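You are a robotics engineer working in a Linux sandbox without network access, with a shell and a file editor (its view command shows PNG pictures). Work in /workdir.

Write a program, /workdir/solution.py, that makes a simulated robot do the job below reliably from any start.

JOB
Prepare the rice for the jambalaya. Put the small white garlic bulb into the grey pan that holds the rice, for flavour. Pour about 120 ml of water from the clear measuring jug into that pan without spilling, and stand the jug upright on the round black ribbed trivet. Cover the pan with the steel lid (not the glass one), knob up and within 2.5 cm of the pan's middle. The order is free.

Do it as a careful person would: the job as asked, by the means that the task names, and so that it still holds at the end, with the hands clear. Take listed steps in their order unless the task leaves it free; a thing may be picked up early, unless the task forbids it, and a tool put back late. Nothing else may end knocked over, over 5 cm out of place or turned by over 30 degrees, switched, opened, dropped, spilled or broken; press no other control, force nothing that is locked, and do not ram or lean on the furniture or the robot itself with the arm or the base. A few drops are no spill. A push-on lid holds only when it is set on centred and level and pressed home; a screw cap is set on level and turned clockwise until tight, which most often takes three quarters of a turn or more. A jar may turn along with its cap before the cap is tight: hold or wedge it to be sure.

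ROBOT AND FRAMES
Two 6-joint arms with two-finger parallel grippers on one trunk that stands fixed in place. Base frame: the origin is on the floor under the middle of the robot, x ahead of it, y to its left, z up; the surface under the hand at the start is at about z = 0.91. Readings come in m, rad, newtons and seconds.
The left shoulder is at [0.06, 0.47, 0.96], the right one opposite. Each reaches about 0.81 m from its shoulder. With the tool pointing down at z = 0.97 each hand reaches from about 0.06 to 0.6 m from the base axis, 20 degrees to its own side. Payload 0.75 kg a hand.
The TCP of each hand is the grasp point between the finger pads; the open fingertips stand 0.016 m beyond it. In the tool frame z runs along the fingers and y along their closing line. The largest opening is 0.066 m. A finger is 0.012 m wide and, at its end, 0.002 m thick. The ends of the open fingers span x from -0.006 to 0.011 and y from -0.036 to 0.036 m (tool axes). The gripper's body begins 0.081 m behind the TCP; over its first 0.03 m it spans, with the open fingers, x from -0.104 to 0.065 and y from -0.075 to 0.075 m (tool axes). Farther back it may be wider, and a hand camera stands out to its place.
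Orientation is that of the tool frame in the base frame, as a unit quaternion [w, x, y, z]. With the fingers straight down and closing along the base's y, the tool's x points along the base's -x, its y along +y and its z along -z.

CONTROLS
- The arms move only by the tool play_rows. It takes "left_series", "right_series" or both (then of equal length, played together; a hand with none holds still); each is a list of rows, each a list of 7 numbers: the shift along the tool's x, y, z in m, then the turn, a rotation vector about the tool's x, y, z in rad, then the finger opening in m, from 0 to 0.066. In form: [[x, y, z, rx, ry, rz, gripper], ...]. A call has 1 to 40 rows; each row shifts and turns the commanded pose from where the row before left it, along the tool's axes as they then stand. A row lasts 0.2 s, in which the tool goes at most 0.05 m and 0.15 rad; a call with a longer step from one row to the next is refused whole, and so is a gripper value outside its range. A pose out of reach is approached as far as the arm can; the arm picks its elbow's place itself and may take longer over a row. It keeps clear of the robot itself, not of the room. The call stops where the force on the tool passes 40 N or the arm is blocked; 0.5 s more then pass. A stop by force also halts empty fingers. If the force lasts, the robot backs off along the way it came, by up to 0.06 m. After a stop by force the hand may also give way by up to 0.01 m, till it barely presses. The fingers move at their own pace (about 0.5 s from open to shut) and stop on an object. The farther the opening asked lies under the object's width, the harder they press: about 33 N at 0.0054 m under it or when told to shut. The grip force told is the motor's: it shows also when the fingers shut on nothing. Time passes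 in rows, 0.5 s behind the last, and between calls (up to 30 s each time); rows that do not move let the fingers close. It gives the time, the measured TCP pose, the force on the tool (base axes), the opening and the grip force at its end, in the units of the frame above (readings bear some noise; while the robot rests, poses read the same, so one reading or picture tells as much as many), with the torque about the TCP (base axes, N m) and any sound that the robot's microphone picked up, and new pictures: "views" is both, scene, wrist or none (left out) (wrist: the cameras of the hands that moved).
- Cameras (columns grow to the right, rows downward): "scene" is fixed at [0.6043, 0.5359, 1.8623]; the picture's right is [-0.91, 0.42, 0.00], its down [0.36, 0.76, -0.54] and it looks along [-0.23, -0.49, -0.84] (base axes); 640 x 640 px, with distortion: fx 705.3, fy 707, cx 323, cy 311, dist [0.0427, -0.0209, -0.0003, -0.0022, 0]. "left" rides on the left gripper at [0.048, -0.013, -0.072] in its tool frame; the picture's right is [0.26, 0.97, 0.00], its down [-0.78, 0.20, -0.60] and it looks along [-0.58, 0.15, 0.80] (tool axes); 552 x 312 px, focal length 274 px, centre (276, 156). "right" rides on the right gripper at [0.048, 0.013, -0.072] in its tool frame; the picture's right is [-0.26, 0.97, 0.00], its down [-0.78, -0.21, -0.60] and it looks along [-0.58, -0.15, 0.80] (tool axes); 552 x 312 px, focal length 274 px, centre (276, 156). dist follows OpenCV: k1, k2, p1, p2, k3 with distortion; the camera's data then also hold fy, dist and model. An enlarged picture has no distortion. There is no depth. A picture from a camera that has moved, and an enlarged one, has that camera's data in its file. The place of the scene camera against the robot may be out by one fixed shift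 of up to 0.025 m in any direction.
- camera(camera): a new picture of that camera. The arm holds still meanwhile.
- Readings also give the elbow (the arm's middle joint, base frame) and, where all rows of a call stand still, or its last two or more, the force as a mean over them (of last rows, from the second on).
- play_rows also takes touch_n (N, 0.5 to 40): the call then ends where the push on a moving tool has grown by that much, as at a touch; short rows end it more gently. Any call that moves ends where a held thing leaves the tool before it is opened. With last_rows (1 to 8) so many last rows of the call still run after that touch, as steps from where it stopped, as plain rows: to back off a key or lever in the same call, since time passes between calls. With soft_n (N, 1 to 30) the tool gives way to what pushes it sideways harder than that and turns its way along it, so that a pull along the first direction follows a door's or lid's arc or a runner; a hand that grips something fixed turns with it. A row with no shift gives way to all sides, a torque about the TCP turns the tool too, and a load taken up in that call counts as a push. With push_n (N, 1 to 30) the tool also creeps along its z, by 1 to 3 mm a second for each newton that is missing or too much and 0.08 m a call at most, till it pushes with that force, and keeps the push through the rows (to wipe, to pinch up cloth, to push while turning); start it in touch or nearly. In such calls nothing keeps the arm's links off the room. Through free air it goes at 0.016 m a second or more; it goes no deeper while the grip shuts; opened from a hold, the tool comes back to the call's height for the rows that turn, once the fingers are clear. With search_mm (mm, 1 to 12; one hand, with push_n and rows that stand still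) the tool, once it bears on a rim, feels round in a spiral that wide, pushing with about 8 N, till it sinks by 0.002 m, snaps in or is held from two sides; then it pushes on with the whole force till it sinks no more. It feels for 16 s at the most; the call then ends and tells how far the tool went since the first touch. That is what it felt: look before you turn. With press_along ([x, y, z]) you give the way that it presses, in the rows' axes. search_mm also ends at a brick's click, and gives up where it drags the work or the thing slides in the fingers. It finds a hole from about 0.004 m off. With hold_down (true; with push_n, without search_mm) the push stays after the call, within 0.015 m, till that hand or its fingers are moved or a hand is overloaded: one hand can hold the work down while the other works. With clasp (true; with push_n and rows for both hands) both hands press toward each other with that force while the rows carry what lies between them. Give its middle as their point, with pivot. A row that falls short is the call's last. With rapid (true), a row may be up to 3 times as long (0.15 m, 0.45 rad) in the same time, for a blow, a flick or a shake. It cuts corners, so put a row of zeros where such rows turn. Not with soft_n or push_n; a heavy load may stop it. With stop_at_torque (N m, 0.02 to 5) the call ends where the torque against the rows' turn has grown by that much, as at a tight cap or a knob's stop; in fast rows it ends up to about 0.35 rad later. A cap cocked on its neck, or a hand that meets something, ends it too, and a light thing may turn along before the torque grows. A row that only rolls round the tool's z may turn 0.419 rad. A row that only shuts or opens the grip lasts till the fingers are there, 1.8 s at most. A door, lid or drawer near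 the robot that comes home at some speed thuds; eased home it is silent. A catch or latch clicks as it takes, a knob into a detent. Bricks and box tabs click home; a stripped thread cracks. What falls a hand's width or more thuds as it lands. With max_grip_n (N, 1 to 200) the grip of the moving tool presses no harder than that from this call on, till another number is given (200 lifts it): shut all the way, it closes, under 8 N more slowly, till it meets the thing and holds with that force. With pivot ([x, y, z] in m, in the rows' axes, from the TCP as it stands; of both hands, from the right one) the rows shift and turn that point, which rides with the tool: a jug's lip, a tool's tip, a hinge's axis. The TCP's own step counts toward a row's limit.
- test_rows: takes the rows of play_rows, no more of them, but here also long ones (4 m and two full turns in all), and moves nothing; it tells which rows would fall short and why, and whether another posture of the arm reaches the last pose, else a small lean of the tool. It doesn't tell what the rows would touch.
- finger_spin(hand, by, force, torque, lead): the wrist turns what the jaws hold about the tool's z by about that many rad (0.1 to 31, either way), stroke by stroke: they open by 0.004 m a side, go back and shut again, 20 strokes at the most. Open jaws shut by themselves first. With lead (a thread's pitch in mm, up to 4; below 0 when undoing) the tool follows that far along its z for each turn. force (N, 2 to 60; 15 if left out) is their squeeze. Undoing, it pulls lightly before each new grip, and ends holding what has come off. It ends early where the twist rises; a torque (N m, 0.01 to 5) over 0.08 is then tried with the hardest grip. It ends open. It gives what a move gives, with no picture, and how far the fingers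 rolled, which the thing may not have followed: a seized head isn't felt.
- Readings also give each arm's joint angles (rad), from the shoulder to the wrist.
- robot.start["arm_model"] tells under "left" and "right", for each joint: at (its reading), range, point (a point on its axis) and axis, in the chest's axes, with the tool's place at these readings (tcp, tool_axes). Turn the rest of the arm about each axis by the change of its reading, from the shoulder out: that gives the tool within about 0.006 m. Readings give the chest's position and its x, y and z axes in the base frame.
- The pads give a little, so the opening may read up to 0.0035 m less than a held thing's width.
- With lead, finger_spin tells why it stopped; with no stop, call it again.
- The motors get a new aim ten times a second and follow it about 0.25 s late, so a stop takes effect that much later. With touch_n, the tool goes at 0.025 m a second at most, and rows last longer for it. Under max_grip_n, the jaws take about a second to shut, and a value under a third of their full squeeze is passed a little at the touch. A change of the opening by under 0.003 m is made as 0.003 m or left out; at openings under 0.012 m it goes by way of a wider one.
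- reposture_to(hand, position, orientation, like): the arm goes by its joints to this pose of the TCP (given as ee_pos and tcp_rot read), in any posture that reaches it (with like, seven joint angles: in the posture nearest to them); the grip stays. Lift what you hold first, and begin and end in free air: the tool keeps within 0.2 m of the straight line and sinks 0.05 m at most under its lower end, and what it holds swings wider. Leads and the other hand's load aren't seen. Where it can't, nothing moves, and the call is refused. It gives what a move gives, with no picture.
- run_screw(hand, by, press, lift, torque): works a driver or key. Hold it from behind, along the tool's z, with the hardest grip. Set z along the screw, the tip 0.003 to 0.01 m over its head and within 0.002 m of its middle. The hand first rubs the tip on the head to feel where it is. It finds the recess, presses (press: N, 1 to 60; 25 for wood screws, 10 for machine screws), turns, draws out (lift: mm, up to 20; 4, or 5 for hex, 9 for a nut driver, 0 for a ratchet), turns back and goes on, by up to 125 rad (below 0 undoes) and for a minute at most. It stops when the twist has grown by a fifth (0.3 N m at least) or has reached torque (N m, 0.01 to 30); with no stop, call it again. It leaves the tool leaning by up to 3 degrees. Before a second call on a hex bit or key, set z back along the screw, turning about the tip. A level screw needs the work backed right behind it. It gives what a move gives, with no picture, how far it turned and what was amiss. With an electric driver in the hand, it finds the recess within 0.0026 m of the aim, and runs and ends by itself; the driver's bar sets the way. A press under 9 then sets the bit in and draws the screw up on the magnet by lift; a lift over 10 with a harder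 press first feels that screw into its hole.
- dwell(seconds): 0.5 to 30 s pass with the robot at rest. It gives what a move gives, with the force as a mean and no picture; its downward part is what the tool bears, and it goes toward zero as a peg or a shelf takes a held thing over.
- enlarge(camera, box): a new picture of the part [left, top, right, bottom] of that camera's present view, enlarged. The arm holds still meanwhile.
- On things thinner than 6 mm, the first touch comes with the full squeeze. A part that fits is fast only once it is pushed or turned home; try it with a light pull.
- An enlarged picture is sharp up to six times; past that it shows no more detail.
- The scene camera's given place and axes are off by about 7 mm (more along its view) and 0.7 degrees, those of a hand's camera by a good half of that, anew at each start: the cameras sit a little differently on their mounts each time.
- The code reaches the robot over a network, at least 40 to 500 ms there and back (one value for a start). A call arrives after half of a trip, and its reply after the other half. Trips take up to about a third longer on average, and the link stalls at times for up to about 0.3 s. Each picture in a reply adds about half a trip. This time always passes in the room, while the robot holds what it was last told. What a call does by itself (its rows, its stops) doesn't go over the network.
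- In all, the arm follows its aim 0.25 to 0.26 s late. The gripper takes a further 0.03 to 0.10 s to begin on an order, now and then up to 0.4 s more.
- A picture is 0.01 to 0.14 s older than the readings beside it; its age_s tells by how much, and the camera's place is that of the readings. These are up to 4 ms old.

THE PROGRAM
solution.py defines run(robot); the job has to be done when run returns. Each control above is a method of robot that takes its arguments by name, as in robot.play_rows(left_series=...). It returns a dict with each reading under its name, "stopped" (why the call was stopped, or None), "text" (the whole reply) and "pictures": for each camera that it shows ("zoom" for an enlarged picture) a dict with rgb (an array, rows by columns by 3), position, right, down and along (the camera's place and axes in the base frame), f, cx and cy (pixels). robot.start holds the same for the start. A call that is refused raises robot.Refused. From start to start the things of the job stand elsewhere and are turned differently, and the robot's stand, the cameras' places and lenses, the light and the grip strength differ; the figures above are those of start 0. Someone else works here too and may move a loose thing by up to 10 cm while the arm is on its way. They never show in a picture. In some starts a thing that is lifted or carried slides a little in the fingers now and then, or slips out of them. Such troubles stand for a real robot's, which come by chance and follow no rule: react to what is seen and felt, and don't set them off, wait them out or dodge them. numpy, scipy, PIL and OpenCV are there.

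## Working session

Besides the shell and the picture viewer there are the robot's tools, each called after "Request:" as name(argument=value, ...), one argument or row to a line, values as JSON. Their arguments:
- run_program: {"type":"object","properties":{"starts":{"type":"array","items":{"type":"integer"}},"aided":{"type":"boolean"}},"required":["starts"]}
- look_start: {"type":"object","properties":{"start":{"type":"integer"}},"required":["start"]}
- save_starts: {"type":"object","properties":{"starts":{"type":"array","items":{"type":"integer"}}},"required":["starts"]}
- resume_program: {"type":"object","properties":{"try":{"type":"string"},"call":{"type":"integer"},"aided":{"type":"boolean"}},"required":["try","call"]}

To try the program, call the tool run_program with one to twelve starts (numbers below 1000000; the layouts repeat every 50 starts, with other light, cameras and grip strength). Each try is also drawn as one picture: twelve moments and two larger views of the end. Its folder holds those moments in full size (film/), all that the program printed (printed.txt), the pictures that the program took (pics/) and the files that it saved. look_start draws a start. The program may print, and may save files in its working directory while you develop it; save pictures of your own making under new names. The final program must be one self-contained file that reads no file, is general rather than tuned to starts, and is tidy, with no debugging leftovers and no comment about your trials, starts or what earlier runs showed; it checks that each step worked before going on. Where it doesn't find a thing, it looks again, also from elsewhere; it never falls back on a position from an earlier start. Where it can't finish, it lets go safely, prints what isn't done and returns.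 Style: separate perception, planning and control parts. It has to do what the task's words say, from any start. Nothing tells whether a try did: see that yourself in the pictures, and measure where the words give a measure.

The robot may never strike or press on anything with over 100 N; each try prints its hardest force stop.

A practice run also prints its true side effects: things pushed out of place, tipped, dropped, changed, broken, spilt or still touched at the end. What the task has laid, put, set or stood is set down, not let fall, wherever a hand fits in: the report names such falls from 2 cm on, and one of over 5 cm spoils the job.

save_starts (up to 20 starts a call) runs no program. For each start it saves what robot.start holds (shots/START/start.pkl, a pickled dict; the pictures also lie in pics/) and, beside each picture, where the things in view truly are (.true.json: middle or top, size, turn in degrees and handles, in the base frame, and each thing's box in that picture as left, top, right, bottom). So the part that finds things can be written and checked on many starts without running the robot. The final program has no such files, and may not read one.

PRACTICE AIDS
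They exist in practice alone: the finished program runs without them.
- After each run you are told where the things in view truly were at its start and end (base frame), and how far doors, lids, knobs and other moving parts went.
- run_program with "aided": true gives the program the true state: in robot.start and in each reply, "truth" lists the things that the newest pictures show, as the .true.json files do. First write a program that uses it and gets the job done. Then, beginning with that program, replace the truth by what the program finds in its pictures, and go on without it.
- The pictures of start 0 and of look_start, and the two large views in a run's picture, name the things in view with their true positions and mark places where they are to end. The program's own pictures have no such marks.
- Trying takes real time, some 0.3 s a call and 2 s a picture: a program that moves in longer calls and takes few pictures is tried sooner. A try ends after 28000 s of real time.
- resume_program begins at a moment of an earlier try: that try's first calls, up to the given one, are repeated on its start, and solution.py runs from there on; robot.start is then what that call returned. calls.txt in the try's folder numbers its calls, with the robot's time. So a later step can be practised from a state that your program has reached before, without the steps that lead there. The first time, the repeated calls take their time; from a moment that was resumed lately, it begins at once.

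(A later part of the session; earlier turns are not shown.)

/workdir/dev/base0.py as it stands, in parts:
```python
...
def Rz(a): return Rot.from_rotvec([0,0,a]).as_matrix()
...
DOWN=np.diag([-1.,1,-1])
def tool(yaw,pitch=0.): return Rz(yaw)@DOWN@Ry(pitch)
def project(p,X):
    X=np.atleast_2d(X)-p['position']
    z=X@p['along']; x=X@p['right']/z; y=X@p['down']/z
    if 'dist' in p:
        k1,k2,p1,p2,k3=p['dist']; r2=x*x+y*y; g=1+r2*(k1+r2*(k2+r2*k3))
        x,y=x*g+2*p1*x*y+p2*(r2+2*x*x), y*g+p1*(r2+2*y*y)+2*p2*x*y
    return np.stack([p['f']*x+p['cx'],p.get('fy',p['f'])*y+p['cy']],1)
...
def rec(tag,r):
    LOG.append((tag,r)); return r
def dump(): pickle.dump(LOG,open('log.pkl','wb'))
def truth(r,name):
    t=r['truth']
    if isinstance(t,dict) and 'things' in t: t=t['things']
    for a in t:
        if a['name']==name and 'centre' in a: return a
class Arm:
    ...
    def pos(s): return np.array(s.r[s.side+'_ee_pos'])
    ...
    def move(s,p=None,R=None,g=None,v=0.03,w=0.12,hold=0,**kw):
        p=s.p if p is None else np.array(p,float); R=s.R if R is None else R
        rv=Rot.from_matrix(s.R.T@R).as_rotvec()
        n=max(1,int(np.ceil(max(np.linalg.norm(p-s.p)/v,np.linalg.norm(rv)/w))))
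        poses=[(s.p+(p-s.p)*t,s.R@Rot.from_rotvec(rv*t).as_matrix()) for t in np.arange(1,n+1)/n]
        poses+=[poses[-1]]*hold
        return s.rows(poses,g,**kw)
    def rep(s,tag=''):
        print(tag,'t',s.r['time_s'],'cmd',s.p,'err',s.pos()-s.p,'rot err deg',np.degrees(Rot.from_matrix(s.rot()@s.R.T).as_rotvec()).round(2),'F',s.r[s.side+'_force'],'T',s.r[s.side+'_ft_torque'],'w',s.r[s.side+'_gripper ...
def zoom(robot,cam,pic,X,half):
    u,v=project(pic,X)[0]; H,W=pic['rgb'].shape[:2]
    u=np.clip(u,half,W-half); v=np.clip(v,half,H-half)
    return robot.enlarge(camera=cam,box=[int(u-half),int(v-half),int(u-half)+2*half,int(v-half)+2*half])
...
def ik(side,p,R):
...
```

```bash
cd /workdir; sed -i 's/def tool(yaw,pitch=0.): return Rz(yaw)@DOWN@Ry(pitch)/def tool(yaw,lean=0.): return Rz(yaw)@DOWN@Ry(-lean)/' dev/base0.py
cat > dev/e2.py <<'E'
def run(robot):
    st=robot.start
    A=Arm(robot,'right')
    c=np.array([0.379,-0.342,0.99])
    first=True
    for yaw,lean,d,dz in [(-21,55,0.16,0.02),(20,55,0.17,0.02),(69,55,0.19,0.05)]:
        u=Rz(np.radians(yaw))[:,0]
        R=tool(np.radians(yaw),np.radians(lean)); p=c-u*d+[0,0,dz]
        A.move(p+[0,0,0.13],R); A.move(p,hold=2,views='both'); A.rep(); rec('v',A.r)
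        pic=A.r['pictures']['right']
        rec('z',robot.enlarge(camera='right',box=[138,0,414,156]))
        rec('z',robot.enlarge(camera='right',box=[138,100,414,256]))
        rec('zs',zoom(robot,'scene',st['pictures']['scene'],A.pos()-A.R[:,2]*0.06,110))
        A.move(p+[0,0,0.13])
    dump()
E
cat dev/base0.py dev/e2.py > solution.py
cat > dev/mont.py <<'E'
import sys,cv2,numpy as np,glob
# mont.py out cols scale files...
out,cols,sc=sys.argv[1],int(sys.argv[2]),float(sys.argv[3])
ims=[cv2.imread(f) for f in sys.argv[4:]]
ims=[cv2.resize(i,None,fx=sc,fy=sc,interpolation=cv2.INTER_AREA if sc<1 else cv2.INTER_CUBIC) for i in ims]
rows=[]
for k in range(0,len(ims),cols):
    r=ims[k:k+cols]; H=max(i.shape[0] for i in r)
    rows.append(np.hstack([np.pad(i,((0,H-i.shape[0]),(0,0),(0,0))) for i in r]))
W=max(r.shape[1] for r in rows)
cv2.imwrite('/workdir/pics/'+out,np.vstack([np.pad(r,((0,0),(0,W-r.shape[1]),(0,0))) for r in rows]))
E
```

```text
(no output)
```

Request:
run_program(
  starts=[0],
  aided=true,
)

```text
start 0: the program ran to its end; ended at 22 s after 18 calls; force stops 0; side effects: none; picture: runs/005_start0/film.png
truly, at the start (base frame, m): garlic bulb middle [0.419, 0.234, 0.936], turned 19.0 degrees; rice pan middle [0.514, -0.023, 0.962], turned 19.0 degrees; measuring jug middle [0.374, -0.356, 0.982], turned -111.0 degrees; trivet top [0.573, -0.296, 0.928], turned -92.0 degrees; steel lid middle [0.601, 0.253, 0.937], turned -112.0 degrees; rice pan rim top [0.514, -0.023, 1.014], turned 19.0 degrees; lid middle [0.44, -0.58, 1.004], turned 90.0 degrees; lid middle [0.41, -0.65, 1.004], turned 90.0 degrees; oregano jar middle [0.44, -0.58, 0.96], turned 90.0 degrees; paprika jar middle [0.41, -0.65, 0.96], turned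 90.0 degrees; salt shaker middle [0.43, -0.72, 0.954], turned 90.0 degrees; pepper mill middle [0.38, -0.8, 1.0], turned 90.0 degrees; trivet middle [0.573, -0.296, 0.919], turned -92.0 degrees; onion middle [0.4, 0.84, 0.949], turned 90.0 degrees
truly, at the end (base frame, m): garlic bulb middle [0.419, 0.234, 0.936], turned 19.0 degrees; rice pan middle [0.514, -0.023, 0.962], turned 19.0 degrees; measuring jug middle [0.374, -0.356, 0.982], turned -111.0 degrees; trivet top [0.573, -0.296, 0.928], turned -92.0 degrees; steel lid middle [0.601, 0.253, 0.937], turned -112.0 degrees; rice pan rim top [0.514, -0.023, 1.014], turned 19.0 degrees; lid middle [0.44, -0.58, 1.004], turned 90.0 degrees; oregano jar middle [0.44, -0.58, 0.96], turned 90.0 degrees; lid middle [0.41, -0.65, 1.004], turned 90.0 degrees; paprika jar middle [0.41, -0.65, 0.96], turned 90.0 degrees; salt shaker middle [0.43, -0.72, 0.954], turned 90.0 degrees; trivet middle [0.573, -0.296, 0.919], turned -92.0 degrees; onion middle [0.4, 0.84, 0.949], turned 90.0 degrees; pepper mill middle [0.38, -0.8, 1.0], turned 90.0 degrees
 t 4.7 cmd [ 0.2296 -0.2847  1.01  ] err [ 0.0005 -0.0001  0.0008] rot err deg [ 0.13 -0.03  0.02] F [-2.7, 1.1, 5.3] T [-0.22, 0.07, -0.26] w 0.0659 0.1 q [1.499, -0.265, 0.0, 2.32, -0.902, 1.513, 2.129]
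 t 12.0 cmd [ 0.2193 -0.4001  1.01  ] err [-0.0004  0.0008  0.0015] rot err deg [-0.39  0.09 -0.34] F [2.3, 4.3, 7.4] T [-0.23, 0.25, -0.23] w 0.0659 0.0 q [1.283, -1.351, 0.0, 2.777, -0.803, 1.169, 1.051]
 t 18.4 cmd [ 0.3109 -0.5194  1.04  ] err [-0.0919  0.1174 -0.0283] rot err deg [ -0.12  -0.34 -48.5 ] F [2.8, 4.0, 7.5] T [-0.14, 0.27, -0.21] w 0.0659 0.0 q [1.112, -1.381, 0.0, 2.782, -0.705, 1.058, 0.883]
```

```bash
cd /workdir/runs/005_start0; ls pics/*.png | tr '\n' ' '; cat calls.txt | cut -c1-200; python3 -c "
import pickle
L=pickle.load(open('log.pkl','rb'))
print([l for l in L[8][1]['text'].split('\n') if not l.startswith('left')])
"; python3 /workdir/dev/mont.py a.png 3 1 pics/002_right.png pics/003_zoom.png pics/004_zoom.png pics/008_right.png pics/009_zoom.png pics/010_zoom.png pics/005_zoom.png pics/011_zoom.png
```

```text
pics/000_left.png pics/000_right.png pics/000_scene.png pics/002_right.png pics/002_scene.png pics/003_zoom.png pics/004_zoom.png pics/005_zoom.png pics/009_right.png pics/009_scene.png pics/010_zoom.png pics/011_zoom.png pics/012_zoom.png pics/015_right.png pics/015_scene.png pics/016_zoom.png pics/017_zoom.png pics/018_zoom.png 1 2.5 s play_rows
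2 4.7 s play_rows
3 5.2 s enlarge
4 5.6 s enlarge
5 6.0 s enlarge
6 7.9 s play_rows
7 9.9 s play_rows
8 12.0 s play_rows
9 12.6 s enlarge
10 12.9 s enlarge
11 13.3 s enlarge
12 15.2 s play_rows
13 16.2 s play_rows
14 18.4 s play_rows
15 18.9 s enlarge
16 19.3 s enlarge
17 19.7 s enlarge
18 21.8 s play_rows
['time_s: 18.4', 'right_ee_pos: [0.219, -0.402, 1.0117]', 'right_tcp_rot: [0.456, -0.159, 0.872, 0.08]', 'right_force: [2.8, 4.0, 7.5]', 'right_mean force: [2.25, 3.62, 6.85]', 'right_ft_torque: [-0.14, 0.27, -0.21]', 'right_gripper_width: 0.0659', 'right_grip_force: 0.0', 'right_joint angles: [1.112, -1.381, 0.0, 2.782, -0.705, 1.058, 0.883]', 'right_elbow: [-0.0649, -0.7241, 1.075]', "right joints allow a turn about the tool's z of: [2.269, -2.967]", 'chest position: [0.0001, 0.0, 0.9601]', 'chest axes: [[1.0, 0.0, 0.0], [0.0, 1.0, 0.0], [0.0, 0.0, 1.0]]'][ WARN:0@0.039] global loadsave.cpp:275 findDecoder imread_('pics/008_right.png'): can't open/read file: check file path/integrity
[ WARN:0@0.040] global loadsave.cpp:275 findDecoder imread_('pics/009_zoom.png'): can't open/read file: check file path/integrity
Traceback (most recent call last):
  File "/workdir/dev/mont.py", line 5, in <module>
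    ims=[cv2.resize(i,None,fx=sc,fy=sc,interpolation=cv2.INTER_AREA if sc<1 else cv2.INTER_CUBIC) for i in ims]
         ~~~~~~~~~~^^^^^^^^^^^^^^^^^^^^^^^^^^^^^^^^^^^^^^^^^^^^^^^^^^^^^^^^^^^^^^^^^^^^^^^^^^^^^^
cv2.error: OpenCV(4.12.0) /io/opencv/modules/imgproc/src/resize.cpp:4208: error: (-215:Assertion failed) !ssize.empty() in function 'resize'
```

View /workdir/pics/a.png

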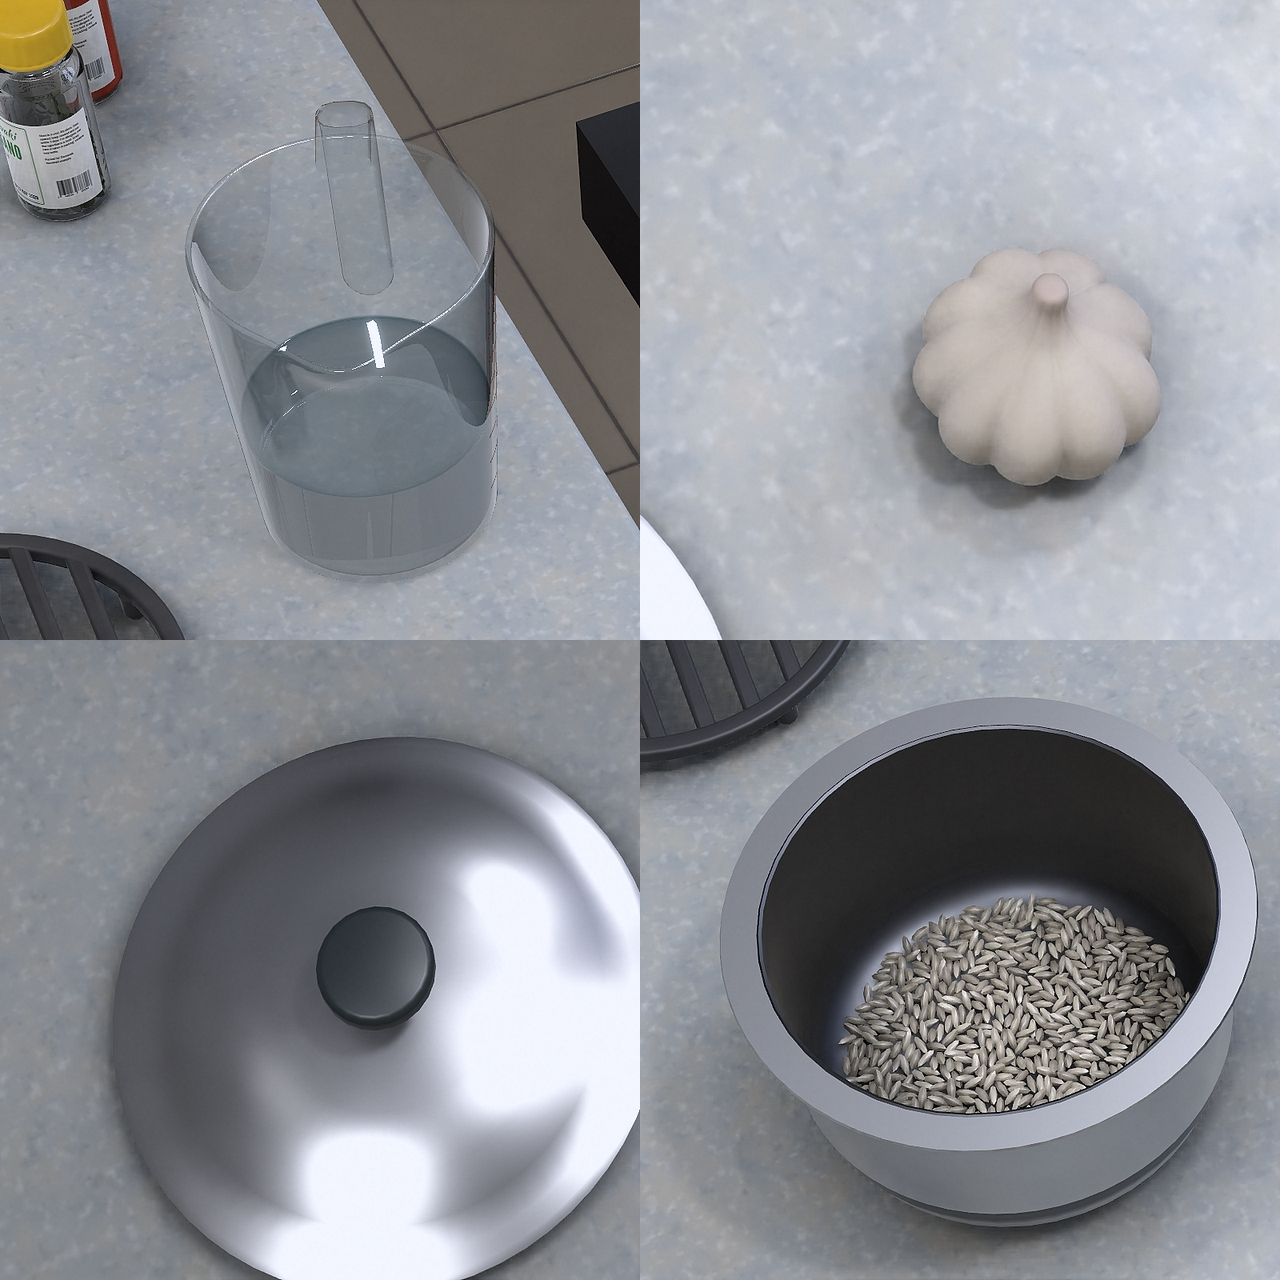

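```bash
cd /workdir/runs/005_start0; python3 /workdir/dev/mont.py a.png 3 1 pics/002_right.png pics/003_zoom.png pics/004_zoom.png pics/009_right.png pics/010_zoom.png pics/011_zoom.png pics/005_zoom.png pics/012_zoom.png; cat printed.txt | cut -c1-100
```

```text
 t 4.7 cmd [ 0.2296 -0.2847  1.01  ] err [ 0.0005 -0.0001  0.0008] rot err deg [ 0.13 -0.03  0.02] F
 t 12.0 cmd [ 0.2193 -0.4001  1.01  ] err [-0.0004  0.0008  0.0015] rot err deg [-0.39  0.09 -0.34] 
 t 18.4 cmd [ 0.3109 -0.5194  1.04  ] err [-0.0919  0.1174 -0.0283] rot err deg [ -0.12  -0.34 -48.5
```

View /workdir/pics/a.png

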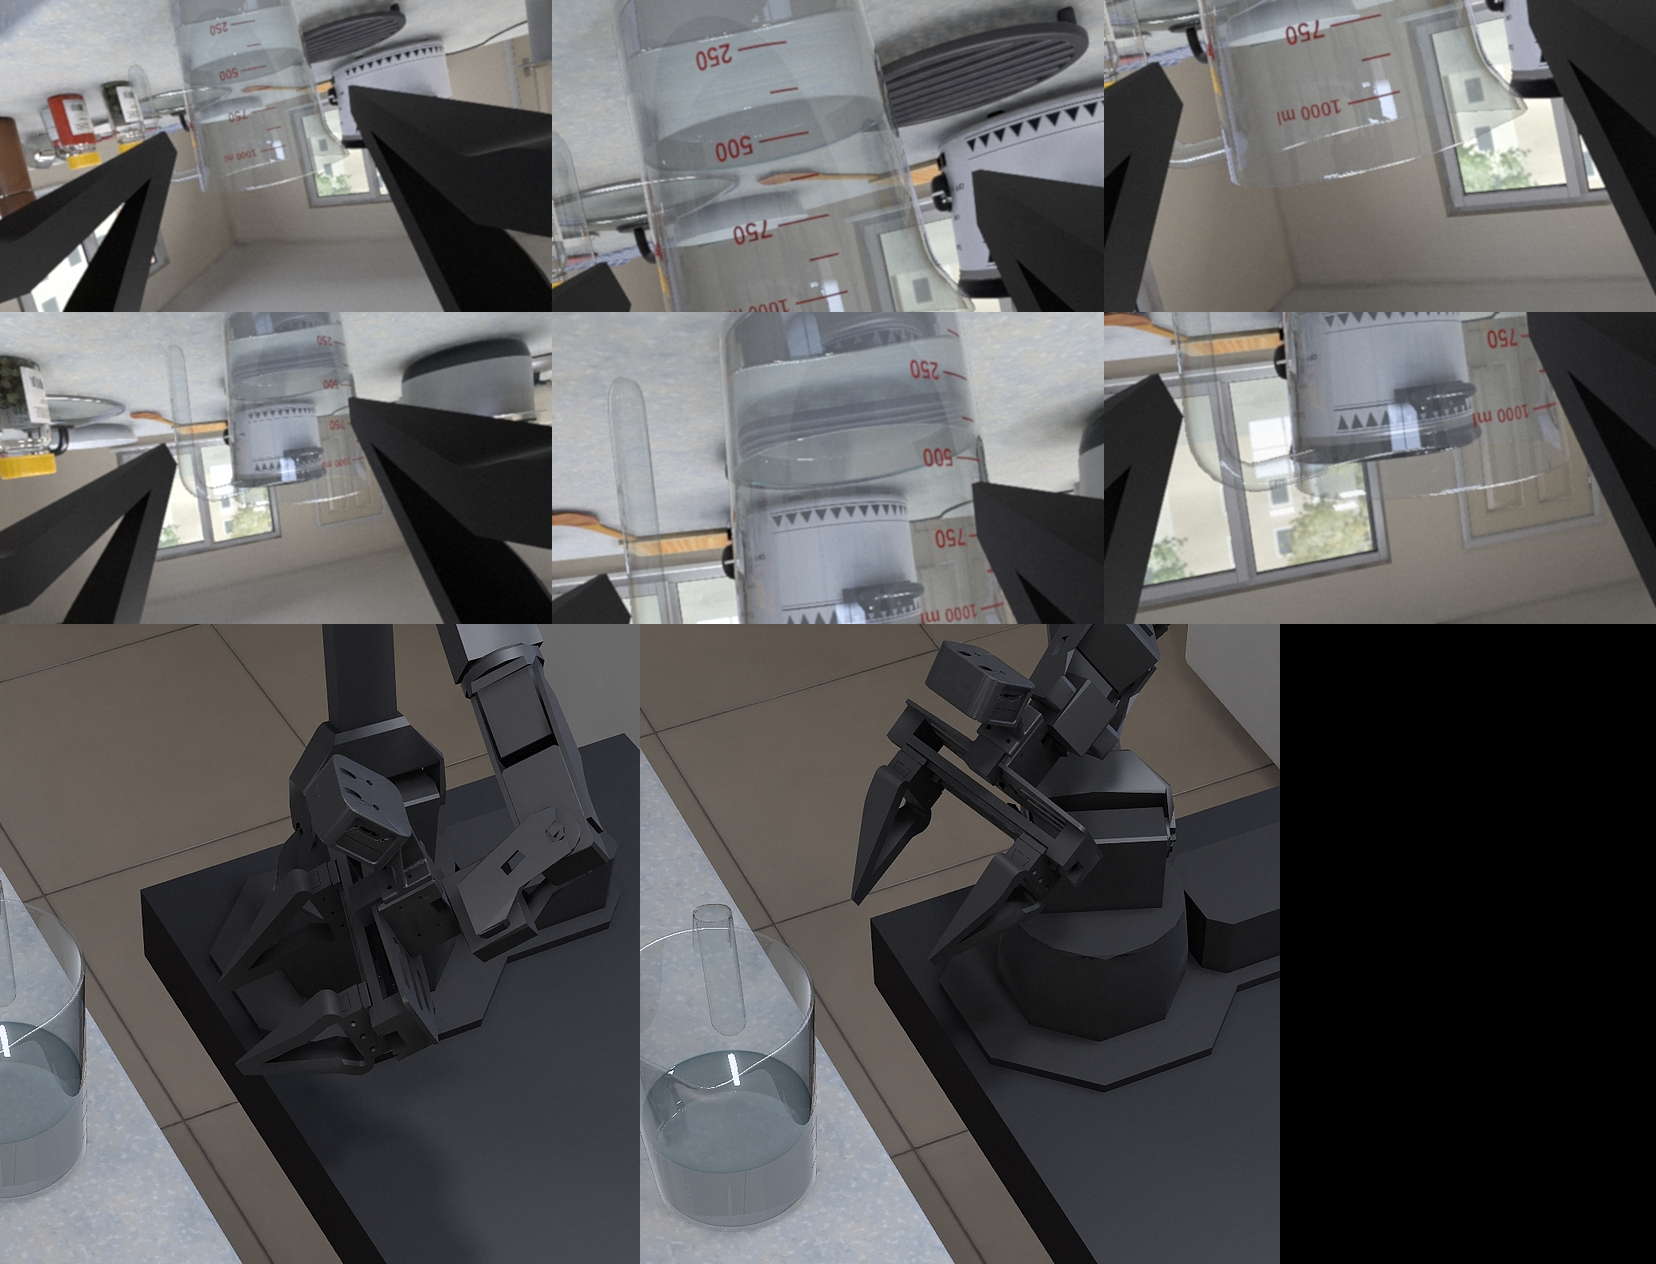

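```bash
cd /workdir; cat >> dev/base0.py <<'E'
class Rec:
    def __init__(s,robot): s.robot=robot; s.start=robot.start; s.Refused=robot.Refused; s.n=0; s.calls=[]
    def __getattr__(s,name):
        def f(**kw):
            r=getattr(s.robot,name)(**kw); s.n+=1
            s.calls.append((s.n,name,kw,{k:v for k,v in r.items()}))
            extra=[l for l in r['text'].split('\n') if not l.startswith(('left_','right_','time_s','chest','left joints','right joints')) and 'of its own' not in l]
            if extra: print('  [%d %s]'%(s.n,name),extra)
            return r
        return f
    def dump(s): pickle.dump((s.start,s.calls),open('calls.pkl','wb'))
def jt(r,name='measuring jug'):
    J=truth(r,name); 
    return None if J is None else {k:v for k,v in J.items() if k not in('name','box','size')}
E
cat > dev/t.py <<'E'
exec(open('dev/base0.py').read())
h=np.array([0.288,-0.295,0.99])
for b in (0,30,60,75,90):
    print(b,ik('right',h,tool(np.radians(2),np.radians(b))),ik('right',h-[0.05,0,0],tool(np.radians(2),np.radians(b))))
E
python3 dev/t.py
cat > dev/e3.py <<'E'
def run(robot):
    robot=Rec(robot); st=robot.start; sc=st['pictures']['scene']
    A=Arm(robot,'right')
    r=st
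    for b,z,depth in [(0,1.01,0.0),(45,1.0,0.012),(90,0.995,0.015),(90,1.04,0.015),(70,1.0,0.015)]:
        J=truth(r,'measuring jug'); yaw=np.radians(J['yaw'])+np.pi; h=np.array(J['handles'][0]); h[2]=z
        R=tool(yaw,np.radians(b)); p=h+R[:,2]*depth
        pre=p-R[:,2]*(0.09 if b<30 else 0.05)
        A.move(A.p+[0,0,0.0]) 
        if b<30: A.move(pre+[0,0,0.03],R)
        else: 
            A.move(pre+[-0.01,0,0.06],R)
        A.move(pre,R,hold=1); A.move(p,v=0.015,hold=1); 
        A.move(A.p+(p-A.pos()),hold=1,views='wrist'); A.rep('at %d'%b)
        A.move(g=0,hold=1); A.move(hold=2,views='both'); A.rep('shut'); print(jt(A.r))
        zoom(robot,'scene',sc,h,80)
        p0=A.p.copy()
        A.move(p0+[0,0,0.07],v=0.01,hold=2,views='both'); A.rep('lift'); print(jt(A.r))
        zoom(robot,'scene',sc,h+[0.04,0,0.05],90)
        robot.dwell(seconds=10); r=robot.camera(camera='scene'); print(jt(r))
        A.move(p0,v=0.008,hold=2,views='scene'); A.rep('down'); print(jt(A.r))
        A.move(g=0.066,hold=2); A.move(pre,v=0.02,views='scene'); r=A.r; print(jt(r))
        if b<30: A.move(A.p+[-0.06,0,0.02])
    robot.dump()
E
cat dev/base0.py dev/e3.py > solution.py
```

```text
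0 [array([ 0.6546, -0.2055,  2.033 ,  0.    ,  1.314 ,  0.6197])] [array([ 0.7769, -0.3318,  2.1498,  0.    ,  1.3236,  0.742 ])]
30 [array([ 0.9289, -0.4291,  2.3211, -0.4945,  0.9636,  1.1214]), array([ 0.9289, -0.4291,  2.3211,  2.6471, -0.9636, -2.0202])] [array([ 1.143 , -0.5251,  2.3887, -0.5294,  1.0887,  1.3131]), array([ 1.143 , -0.5251,  2.3887,  2.6122, -1.0887, -1.8285])]
60 [array([ 1.2552, -0.4308,  2.5947, -1.2744,  1.0169,  1.9843]), array([ 1.2552, -0.4308,  2.5947,  1.8672, -1.0169, -1.1573])] [array([ 1.5403, -0.4662,  2.6193, -1.1503,  1.2427,  2.0649]), array([ 1.5403, -0.4662,  2.6193,  1.9913, -1.2427, -1.0766])]
75 [array([ 1.3645, -0.2912,  2.6993, -1.5688,  1.2167,  2.3758]), array([ 1.3645, -0.2912,  2.6993,  1.5728, -1.2167, -0.7658])] [array([ 1.6584, -0.3023,  2.7087, -1.3551,  1.4123,  2.3961]), array([ 1.6584, -0.3023,  2.7087,  1.7865, -1.4123, -0.7455])]
90 [array([ 1.4032, -0.0486,  2.7592, -1.7552,  1.4867,  2.7183]), array([ 1.4032, -0.0486,  2.7592,  1.3864, -1.4867, -0.4232])] [array([ 1.6985, -0.0511,  2.7626, -1.4864,  1.6095,  2.7131]), array([ 1.6985, -0.0511,  2.7626,  1.6552, -1.6095, -0.4285])]
```

Request:
run_program(
  starts=[51],
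  aided=true,
)

```text
start 51: the program ran to its end; ended at 160 s after 76 calls; force stops 2, the hardest at 40 N; side effects: none; picture: runs/006_start51/film.png
truly, at the start (base frame, m): garlic bulb middle [0.379, 0.274, 0.936], turned 12.0 degrees; rice pan middle [0.468, 0.018, 0.962], turned 9.0 degrees; measuring jug middle [0.368, -0.292, 0.982], turned -178.0 degrees; trivet top [0.59, -0.29, 0.928], turned 90.0 degrees; steel lid middle [0.588, 0.247, 0.937], turned -7.0 degrees; rice pan rim top [0.468, 0.018, 1.014], turned 9.0 degrees; lid middle [0.44, -0.58, 1.004], turned 90.0 degrees; lid middle [0.41, -0.65, 1.004], turned 90.0 degrees; oregano jar middle [0.44, -0.58, 0.96], turned 90.0 degrees; paprika jar middle [0.41, -0.65, 0.96], turned 90.0 degrees; salt shaker middle [0.43, -0.72, 0.954], turned 90.0 degrees; pepper mill middle [0.38, -0.8, 1.0], turned 90.0 degrees; trivet middle [0.59, -0.29, 0.919], turned 90.0 degrees; onion middle [0.4, 0.84, 0.949], turned 90.0 degrees
truly, at the end (base frame, m): garlic bulb middle [0.379, 0.274, 0.936], turned 12.0 degrees; rice pan middle [0.468, 0.018, 0.962], turned 9.0 degrees; measuring jug middle [0.304, -0.298, 0.982], turned -179.0 degrees; trivet top [0.59, -0.29, 0.928], turned 90.0 degrees; steel lid middle [0.588, 0.247, 0.937], turned -7.0 degrees; rice pan rim top [0.468, 0.018, 1.014], turned 9.0 degrees; lid middle [0.44, -0.58, 1.004], turned 90.0 degrees; oregano jar middle [0.44, -0.58, 0.96], turned 90.0 degrees; lid middle [0.41, -0.65, 1.004], turned 90.0 degrees; trivet middle [0.59, -0.29, 0.919], turned 90.0 degrees; onion middle [0.4, 0.84, 0.949], turned 90.0 degrees; paprika jar middle [0.41, -0.65, 0.96], turned 90.0 degrees
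, 'tilt': 0, 'foot_top_z': [0.91, 1.055], 'handles': [[0.22, -0.297, 0.99]]}
  [60 play_rows] ['stops so far: 2, the hardest at 40 N']
  [61 play_rows] ['stops so far: 2, the hardest at 40 N']
{'centre': [0.3, -0.299, 0.982], 'yaw': 179.0, 'tilt': 0, 'foot_top_z': [0.91, 1.055], 'handles': [[0.22, -0.297, 0.99]]}
  [62 play_rows] ['stops so far: 2, the hardest at 40 N']
  [63 play_rows] ['stops so far: 2, the hardest at 40 N']
  [64 play_rows] ['stops so far: 2, the hardest at 40 N']
  [65 play_rows] ['stops so far: 2, the hardest at 40 N']
  [66 play_rows] ['stops so far: 2, the hardest at 40 N']
at 70 t 135.0 cmd [ 0.2385 -0.3054  0.9182] err [0.0035 0.0086 0.0805] rot err deg [ 1.71 -6.94  1.68] F [-3.8, 1.5, 7.6] T [-0.09, -0.14, -0.35] w 0.0658 0.0 q [1.644, -0.309, 0.0, 2.702, -1.377, 1.438, 2.417]
  [67 play_rows] ['stops so far: 2, the hardest at 40 N']
  [68 play_rows] ['stops so far: 2, the hardest at 40 N']
shut t 138.1 cmd [ 0.2385 -0.3054  0.9182] err [0.004  0.0084 0.08  ] rot err deg [ 1.93 -6.85  1.55] F [0.8, 1.1, 1.5] T [0.22, -0.04, 0.16] w 0.015 26.5 q [1.641, -0.307, 0.0, 2.702, -1.377, 1.435, 2.423]
{'centre': [0.301, -0.296, 0.983], 'yaw': 178.0, 'tilt': 1, 'foot_top_z': [0.909, 1.057], 'handles': [[0.221, -0.293, 0.99]]}
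  [70 play_rows] ['stops so far: 2, the hardest at 40 N']
lift t 141.4 cmd [ 0.2385 -0.3054  0.9882] err [-0.0032  0.0045  0.0685] rot err deg [ 0.02 -6.35  1.89] F [3.9, 0.7, -14.8] T [0.18, 0.19, 0.34] w 0.0148 25.8 q [1.682, -0.508, 0.0, 2.592, -1.316, 1.538, 2.091]
{'centre': [0.281, -0.305, 1.014], 'yaw': 176.0, 'tilt': 23, 'foot_top_z': [0.908, 1.119], 'handles': [[0.21, -0.299, 1.05]]}
  [72 dwell] ['stops so far: 2, the hardest at 40 N']
  [73 camera] ['taken']
{'centre': [0.281, -0.304, 1.015], 'yaw': 176.0, 'tilt': 23, 'foot_top_z': [0.91, 1.121], 'handles': [[0.209, -0.298, 1.053]]}
  [74 play_rows] ['stops so far: 2, the hardest at 40 N']
down t 155.9 cmd [ 0.2385 -0.3054  0.9182] err [0.0067 0.0114 0.0851] rot err deg [ 2.58 -7.84  2.01] F [-4.8, 1.8, 11.4] T [0.05, -0.79, -0.21] w 0.0148 25.6 q [1.628, -0.312, 0.0, 2.7, -1.405, 1.435, 2.424]
{'centre': [0.303, -0.293, 0.985], 'yaw': 178.0, 'tilt': 2, 'foot_top_z': [0.908, 1.061], 'handles': [[0.223, -0.291, 0.994]]}
  [75 play_rows] ['stops so far: 2, the hardest at 40 N']
  [76 play_rows] ['stops so far: 2, the hardest at 40 N']
{'centre': [0.304, -0.298, 0.982], 'yaw': -179.0, 'tilt': 0, 'foot_top_z': [0.91, 1.055], 'handles': [[0.223, -0.3, 0.99]]}
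```

```bash
cd /workdir/runs/006_start51; sed -i "s/'left joints','right joints'/'left joints','right joints','stops so far','taken'/" ../../dev/base0.py; grep -v "\['stops so far[^,]*,[^,]*\]$" printed.txt | cut -c1-260 | head -48; ls pics/*zoom.png | tr '\n' ' '; python3 /workdir/dev/mont.py a.png 3 0.7 $(ls pics/*zoom.png | head -6)
```

```text
at 0 t 7.6 cmd [ 0.2874 -0.2953  1.0045] err [ 0.0003 -0.0001  0.0042] rot err deg [ 0.01 -0.46  0.18] F [2.7, 1.4, 7.1] T [-0.09, 0.31, -0.01] w 0.066 0.1 q [0.656, -0.225, 0.0, 1.988, -0.003, 1.372, 0.62]
shut t 10.4 cmd [ 0.2874 -0.2953  1.0045] err [ 0.0003 -0.0003  0.0039] rot err deg [ 0.01 -0.46  0.18] F [-4.0, 0.1, 5.6] T [0.1, -0.17, 0.0] w 0.0218 25.8 q [0.656, -0.225, 0.0, 1.988, -0.003, 1.372, 0.618]
{'centre': [0.369, -0.293, 0.983], 'yaw': -176.0, 'tilt': 0, 'foot_top_z': [0.91, 1.055], 'handles': [[0.288, -0.298, 0.99]]}
lift t 13.7 cmd [ 0.2874 -0.2953  1.0745] err [-0.0007 -0.0014 -0.0102] rot err deg [-1.39  1.12  0.18] F [-2.5, -2.9, -12.8] T [0.25, -0.05, 0.03] w 0.0216 26.0 q [0.658, -0.223, 0.0, 1.799, -0.005, 1.595, 0.618]
{'centre': [0.352, -0.294, 1.003], 'yaw': -175.0, 'tilt': 27, 'foot_top_z': [0.896, 1.11], 'handles': [[0.285, -0.3, 1.046]]}
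  [12 camera] ['taken']
{'centre': [0.352, -0.293, 1.004], 'yaw': -175.0, 'tilt': 29, 'foot_top_z': [0.896, 1.112], 'handles': [[0.285, -0.299, 1.049]]}
down t 28.3 cmd [ 0.2874 -0.2953  1.0045] err [0.0005 0.0001 0.004 ] rot err deg [ 0.01 -0.8   0.18] F [0.6, 1.7, 12.9] T [0.05, 0.16, 0.0] w 0.0216 25.7 q [0.66, -0.227, 0.0, 1.99, -0.007, 1.367, 0.623]
{'centre': [0.369, -0.288, 0.983], 'yaw': -173.0, 'tilt': 1, 'foot_top_z': [0.909, 1.057], 'handles': [[0.289, -0.297, 0.99]]}
{'centre': [0.369, -0.288, 0.982], 'yaw': -173.0, 'tilt': 0, 'foot_top_z': [0.91, 1.055], 'handles': [[0.29, -0.298, 0.99]]}
at 45 t 41.0 cmd [ 0.2977 -0.2953  0.9881] err [ 0.0014 -0.0018  0.0032] rot err deg [ 0.09 -0.37 -0.27] F [1.9, 0.7, 7.7] T [0.0, 0.11, -0.09] w 0.0658 0.1 q [1.012, -0.496, 0.0, 2.48, -0.874, 0.81, 1.41]
shut t 44.0 cmd [ 0.2977 -0.2953  0.9881] err [ 0.0012 -0.0018  0.0023] rot err deg [ 0.15 -0.62 -0.37] F [2.3, 0.9, 6.6] T [0.1, 0.26, -0.04] w 0.0184 25.8 q [1.014, -0.496, 0.0, 2.485, -0.885, 0.806, 1.422]
{'centre': [0.369, -0.288, 0.983], 'yaw': -173.0, 'tilt': 0, 'foot_top_z': [0.91, 1.055], 'handles': [[0.29, -0.298, 0.99]]}
lift t 47.1 cmd [ 0.2977 -0.2953  1.0581] err [-0.0011 -0.0014 -0.0108] rot err deg [-1.82  0.86 -0.03] F [1.5, 1.7, -13.8] T [0.2, -0.1, 0.19] w 0.0184 26.5 q [1.019, -0.55, 0.0, 2.307, -0.721, 0.997, 1.166]
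{'centre': [0.358, -0.298, 1.003], 'yaw': -179.0, 'tilt': 29, 'foot_top_z': [0.892, 1.114], 'handles': [[0.29, -0.298, 1.047]]}
  [28 camera] ['taken']
{'centre': [0.357, -0.298, 1.004], 'yaw': -180.0, 'tilt': 31, 'foot_top_z': [0.891, 1.117], 'handles': [[0.291, -0.297, 1.051]]}
down t 61.7 cmd [ 0.2977 -0.2953  0.9881] err [-0.0002  0.0003  0.0046] rot err deg [ 0.44 -0.45 -0.5 ] F [-0.6, 0.5, 9.0] T [0.04, 0.12, -0.29] w 0.0182 25.7 q [1.023, -0.496, 0.0, 2.475, -0.874, 0.819, 1.422]
{'centre': [0.368, -0.289, 0.984], 'yaw': -175.0, 'tilt': 2, 'foot_top_z': [0.909, 1.06], 'handles': [[0.288, -0.296, 0.992]]}
{'centre': [0.368, -0.29, 0.982], 'yaw': -175.0, 'tilt': 0, 'foot_top_z': [0.91, 1.055], 'handles': [[0.288, -0.297, 0.99]]}
at 90 t 72.5 cmd [ 0.3031 -0.2927  0.9937] err [ 0.0007 -0.0033  0.    ] rot err deg [-0.81  0.05 -0.14] F [-2.0, -11.4, 4.6] T [-0.03, 0.2, 0.05] w 0.066 0.1 q [1.293, -0.089, 0.0, 2.78, -1.899, 1.412, 2.7]
shut t 75.5 cmd [ 0.3031 -0.2927  0.9937] err [ 0.0008 -0.0015  0.0004] rot err deg [ 0.09 -0.24  0.11] F [-2.3, -1.8, -0.6] T [0.22, -0.2, -0.11] w 0.0162 26.1 q [1.295, -0.082, 0.0, 2.779, -1.906, 1.419, 2.723]
{'centre': [0.367, -0.285, 0.985], 'yaw': -176.0, 'tilt': 4, 'foot_top_z': [0.907, 1.063], 'handles': [[0.287, -0.29, 0.991]]}
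lift t 78.8 cmd [ 0.3031 -0.2927  1.0637] err [-0.0007 -0.0016 -0.0082] rot err deg [-1.8   0.33  0.02] F [-2.3, 1.1, -16.2] T [0.04, -0.31, -0.1] w 0.0158 25.7 q [1.304, -0.382, 0.0, 2.697, -1.808, 1.307, 2.314]
{'centre': [0.339, -0.297, 1.005], 'yaw': 176.0, 'tilt': 36, 'foot_top_z': [0.888, 1.121], 'handles': [[0.277, -0.291, 1.056]]}
  [43 camera] ['taken']
{'centre': [0.337, -0.296, 1.005], 'yaw': 176.0, 'tilt': 38, 'foot_top_z': [0.888, 1.123], 'handles': [[0.277, -0.291, 1.059]]}
  [44 play_rows] ['stops so far: 1, the hardest at 40 N', 'stopped in row 7 (right hand): the force on the tool passed its limit at 40 N (the readings are from after the stop); the commanded pose is now the measured one']
STOP stopped in row 7 (right hand): the force on the tool passed its limit at 40 N (the readings are from after the stop); the commanded pose is now the measured one
down t 92.4 cmd [ 0.3031 -0.2927  0.9937] err [-0.0015  0.0067  0.0634] rot err deg [ 2.3  -4.44  1.66] F [0.2, 2.1, -5.7] T [0.16, -0.58, -0.01] w 0.0158 25.9 q [1.306, -0.305, 0.0, 2.716, -1.913, 1.382, 2.491]
{'centre': [0.336, -0.291, 1.005], 'yaw': 176.0, 'tilt': 37, 'foot_top_z': [0.887, 1.124], 'handles': [[0.275, -0.284, 1.058]]}
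{'centre': [0.301, -0.304, 0.995], 'yaw': -179.0, 'tilt': 14, 'foot_top_z': [0.901, 1.089], 'handles': [[0.225, -0.305, 1.022]]}
  [51 play_rows] ['stops so far: 2, the hardest at 40 N', 'stopped in row 3 (right hand): the force on the tool passed its limit at 40 N (the readings are from after the stop); the commanded pose is now the measured one']
STOP stopped in row 3 (right hand): the force on the tool passed its limit at 40 N (the readings are from after the stop); the commanded pose is now the measured one
at 90 t 103.3 cmd [ 0.2454 -0.3078  0.9822] err [-0.0011  0.0076  0.0781] rot err deg [ 1.12 -7.05  1.84] F [0.8, -3.5, 3.8] T [-0.14, 0.32, 0.12] w 0.0658 0.0 q [1.656, -0.305, 0.0, 2.744, -1.623, 1.689, 2.445]
shut t 106.2 cmd [ 0.2454 -0.3078  0.9822] err [-0.0017  0.0079  0.0797] rot err deg [ 1.2  -7.62  1.92] F [-0.3, -1.2, 4.4] T [0.03, -0.09, 0.01] w 0.0 19.6 q [1.658, -0.307, 0.0, 2.742, -1.628, 1.695, 2.447]
{'centre': [0.299, -0.299, 0.983], 'yaw': 179.0, 'tilt': 0, 'foot_top_z': [0.91, 1.056], 'handles': [[0.219, -0.297, 0.989]]}
lift t 109.6 cmd [ 0.2454 -0.3078  1.0522] err [-0.0092  0.007   0.072 ] rot err deg [-0.02 -6.81  1.68] F [3.1, -0.1, -9.9] T [-0.01, 0.3, 0.22] w 0.0 19.5 q [1.707, -0.527, 0.0, 2.616, -1.63, 1.705, 2.075]
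{'centre': [0.3, -0.299, 0.982], 'yaw': 179.0, 'tilt': 0, 'foot_top_z': [0.91, 1.055], 'handles': [[0.22, -0.297, 0.99]]}
  [58 camera] ['taken']
{'centre': [0.3, -0.299, 0.982], 'yaw': 179.0, 'tilt': 0, 'foot_top_z': [0.91, 1.055], 'handles': [[0.22, -0.297, 0.99]]}
down t 124.2 cmd [ 0.2454 -0.3078  0.9822] err [-0.002   0.0078  0.0809] rot err deg [ 1.77 -7.2   1.84] F [-1.7, 1.6, 5.9] T [0.02, -0.3, -0.05] w 0.0 19.5 q [1.662, -0.316, 0.0, 2.737, -1.621, 1.693, 2.442]
{'centre': [0.3, -0.299, 0.982], 'yaw': 179.0, 'tilt': 0, 'foot_top_z': [0.91, 1.055], 'handles': [[0.22, -0.297, 0.99]]}
{'centre': [0.3, -0.299, 0.982], 'yaw': 179.0, 'tilt': 0, 'foot_top_z': [0.91, 1.055], 'handles': [[0.22, -0.297, 0.99]]}
at 70 t 135.0 cmd [ 0.2385 -0.3054  0.9182] err [0.0035 0.0086 0.0805] rot err deg [ 1.71 -6.94  1.68] F [-3.8, 1.5, 7.6] T [-0.09, -0.14, -0.35] w 0.0658 0.0 q [1.644, -0.309, 0.0, 2.702, -1.377, 1.438, 2.417]
shut t 138.1 cmd [ 0.2385 -0.3054  0.9182] err [0.004  0.0084 0.08  ] rot err deg [ 1.93 -6.85  1.55] F [0.8, 1.1, 1.5] T [0.22, -0.04, 0.16] w 0.015 26.5 q [1.641, -0.307, 0.0, 2.702, -1.377, 1.435, 2.423]
{'centre': [0.301, -0.296, 0.983], 'yaw': 178.0, 'tilt': 1, 'foot_top_z': [0.909, 1.057], 'handles': [[0.221, -0.293, 0.99]]}
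lift t 141.4 cmd [ 0.2385 -0.3054  0.9882] err [-0.0032  0.0045  0.0685] rot err deg [ 0.02 -6.35  1.89] F [3.9, 0.7, -14.8] T [0.18, 0.19, 0.34] w 0.0148 25.8 q [1.682, -0.508, 0.0, 2.592, -1.316, 1.538, 2.091]
pics/009_zoom.png pics/011_zoom.png pics/027_zoom.png pics/029_zoom.png pics/044_zoom.png pics/046_zoom.png pics/061_zoom.png pics/063_zoom.png pics/078_zoom.png pics/080_zoom.png 
```

View /workdir/pics/a.png

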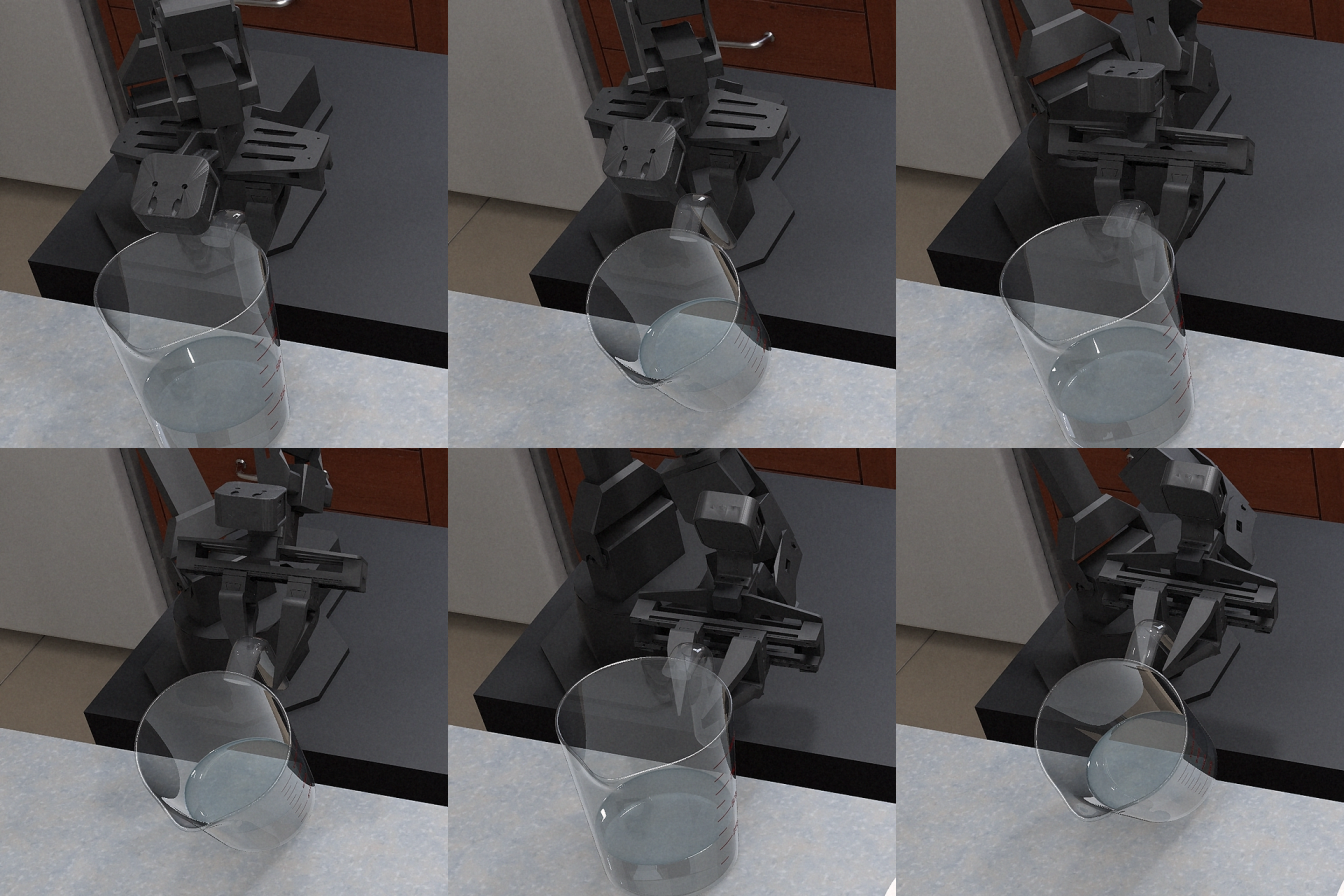

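```bash
cd /workdir
cat > dev/t.py <<'E'
exec(open('dev/base0.py').read())
L=pickle.load(open('runs/005_start0/log.pkl','rb'))
# rectify side views onto the jug's symmetry plane
c=np.array([0.374,-0.356,0.91]); yaw=np.radians(-111); d=np.array([np.cos(yaw),np.sin(yaw),0])
s=4000
a,z=np.meshgrid(np.arange(-0.11,0.11,1/s),np.arange(0.17,-0.02,-1/s))
X=c+a[...,None]*d+z[...,None]*[0,0,1]
out=[]
for base in (0,):
  im=np.zeros(a.shape+(3,),np.uint8)
  for k in (0,1,2):
    p=list(L[base+k][1]['pictures'].items()); p=dict(p).get('zoom',dict(p).get('right'))
    uv=project(p,X.reshape(-1,3)).reshape(a.shape+(2,)).astype(np.float32)
    w=cv2.remap(p['rgb'][...,::-1].copy(),uv[...,0],uv[...,1],cv2.INTER_CUBIC); m=(uv[...,0]>2)&(uv[...,0]<549)&(uv[...,1]>2)&(uv[...,1]<309)
    im[m]=w[m]
  for v in np.arange(-0.1,0.11,0.02):
    x=int((v+0.11)*s); cv2.line(im,(x,0),(x,15),(0,255,0)); cv2.putText(im,'%d'%round(v*1000),(x-10,30),0,0.4,(0,255,0))
  for v in np.arange(0,0.17,0.02):
    y=int((0.17-v)*s); cv2.line(im,(0,y),(15,y),(0,255,0)); cv2.putText(im,'%d'%round(v*1000),(18,y+4),0,0.4,(0,255,0))
  out.append(im)
cv2.imwrite('pics/a.png',np.hstack(out))
E
python3 dev/t.py
```

```text
(no output)
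```

View /workdir/pics/a.png

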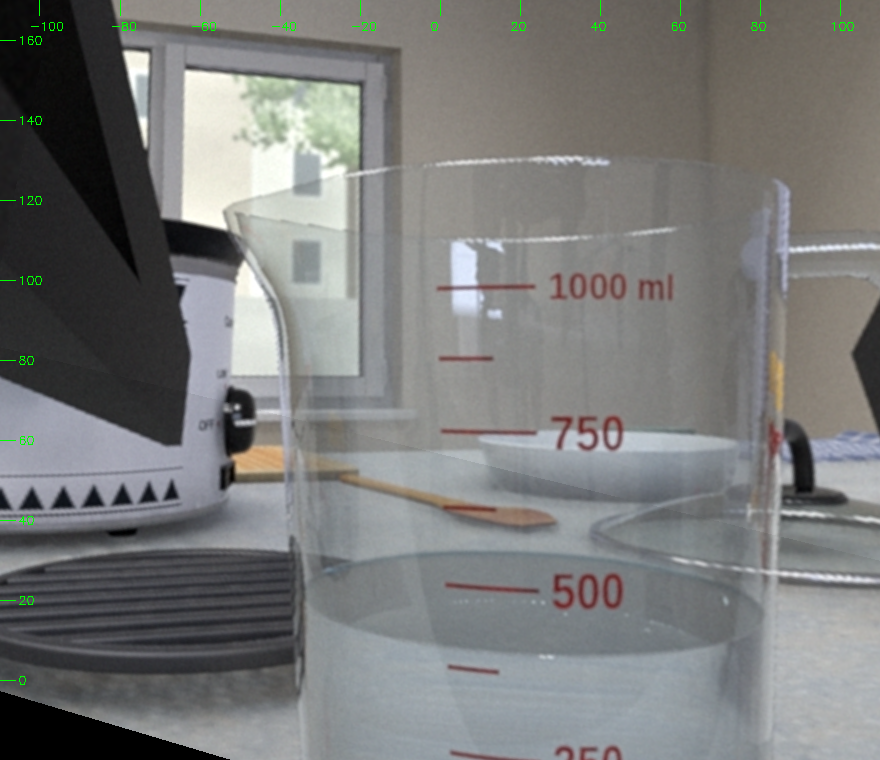

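```bash
cd /workdir; sed -i 's/c=np.array(\[0.374,-0.356,0.91\]); yaw=np.radians(-111); d=np.array(\[np.cos(yaw),np.sin(yaw),0\])/yaw=np.radians(-111); d=np.array([np.cos(yaw),np.sin(yaw),0]); c=np.array([0.374,-0.356,0.91-0.03])+0.024*d/; s/np.arange(-0.11,0.11,1\/s)/np.arange(-0.09,0.13,1\/s)/; s/np.arange(-0.1,0.11,0.02)/np.arange(-0.08,0.13,0.02)/; s/(v+0.11)/(v+0.09)/' dev/t.py; python3 dev/t.py
cat > dev/e4.py <<'E'
def run(robot):
    robot=Rec(robot); st=robot.start; sc=st['pictures']['scene']
    for n,size in [('measuring jug',0.125),('rice pan',0.125),('steel lid',0.125),('garlic bulb',0.06),('trivet',0.125)]:
        t=truth(st,n)
        if t is None: continue
        c=np.array(t['centre']); zoom(robot,'scene',sc,c,int(max(54,size*sc['f']/np.linalg.norm(c-sc['position']))))
    robot.dump()
E
cat dev/base0.py dev/e4.py > solution.py
```

```text
(no output)
```

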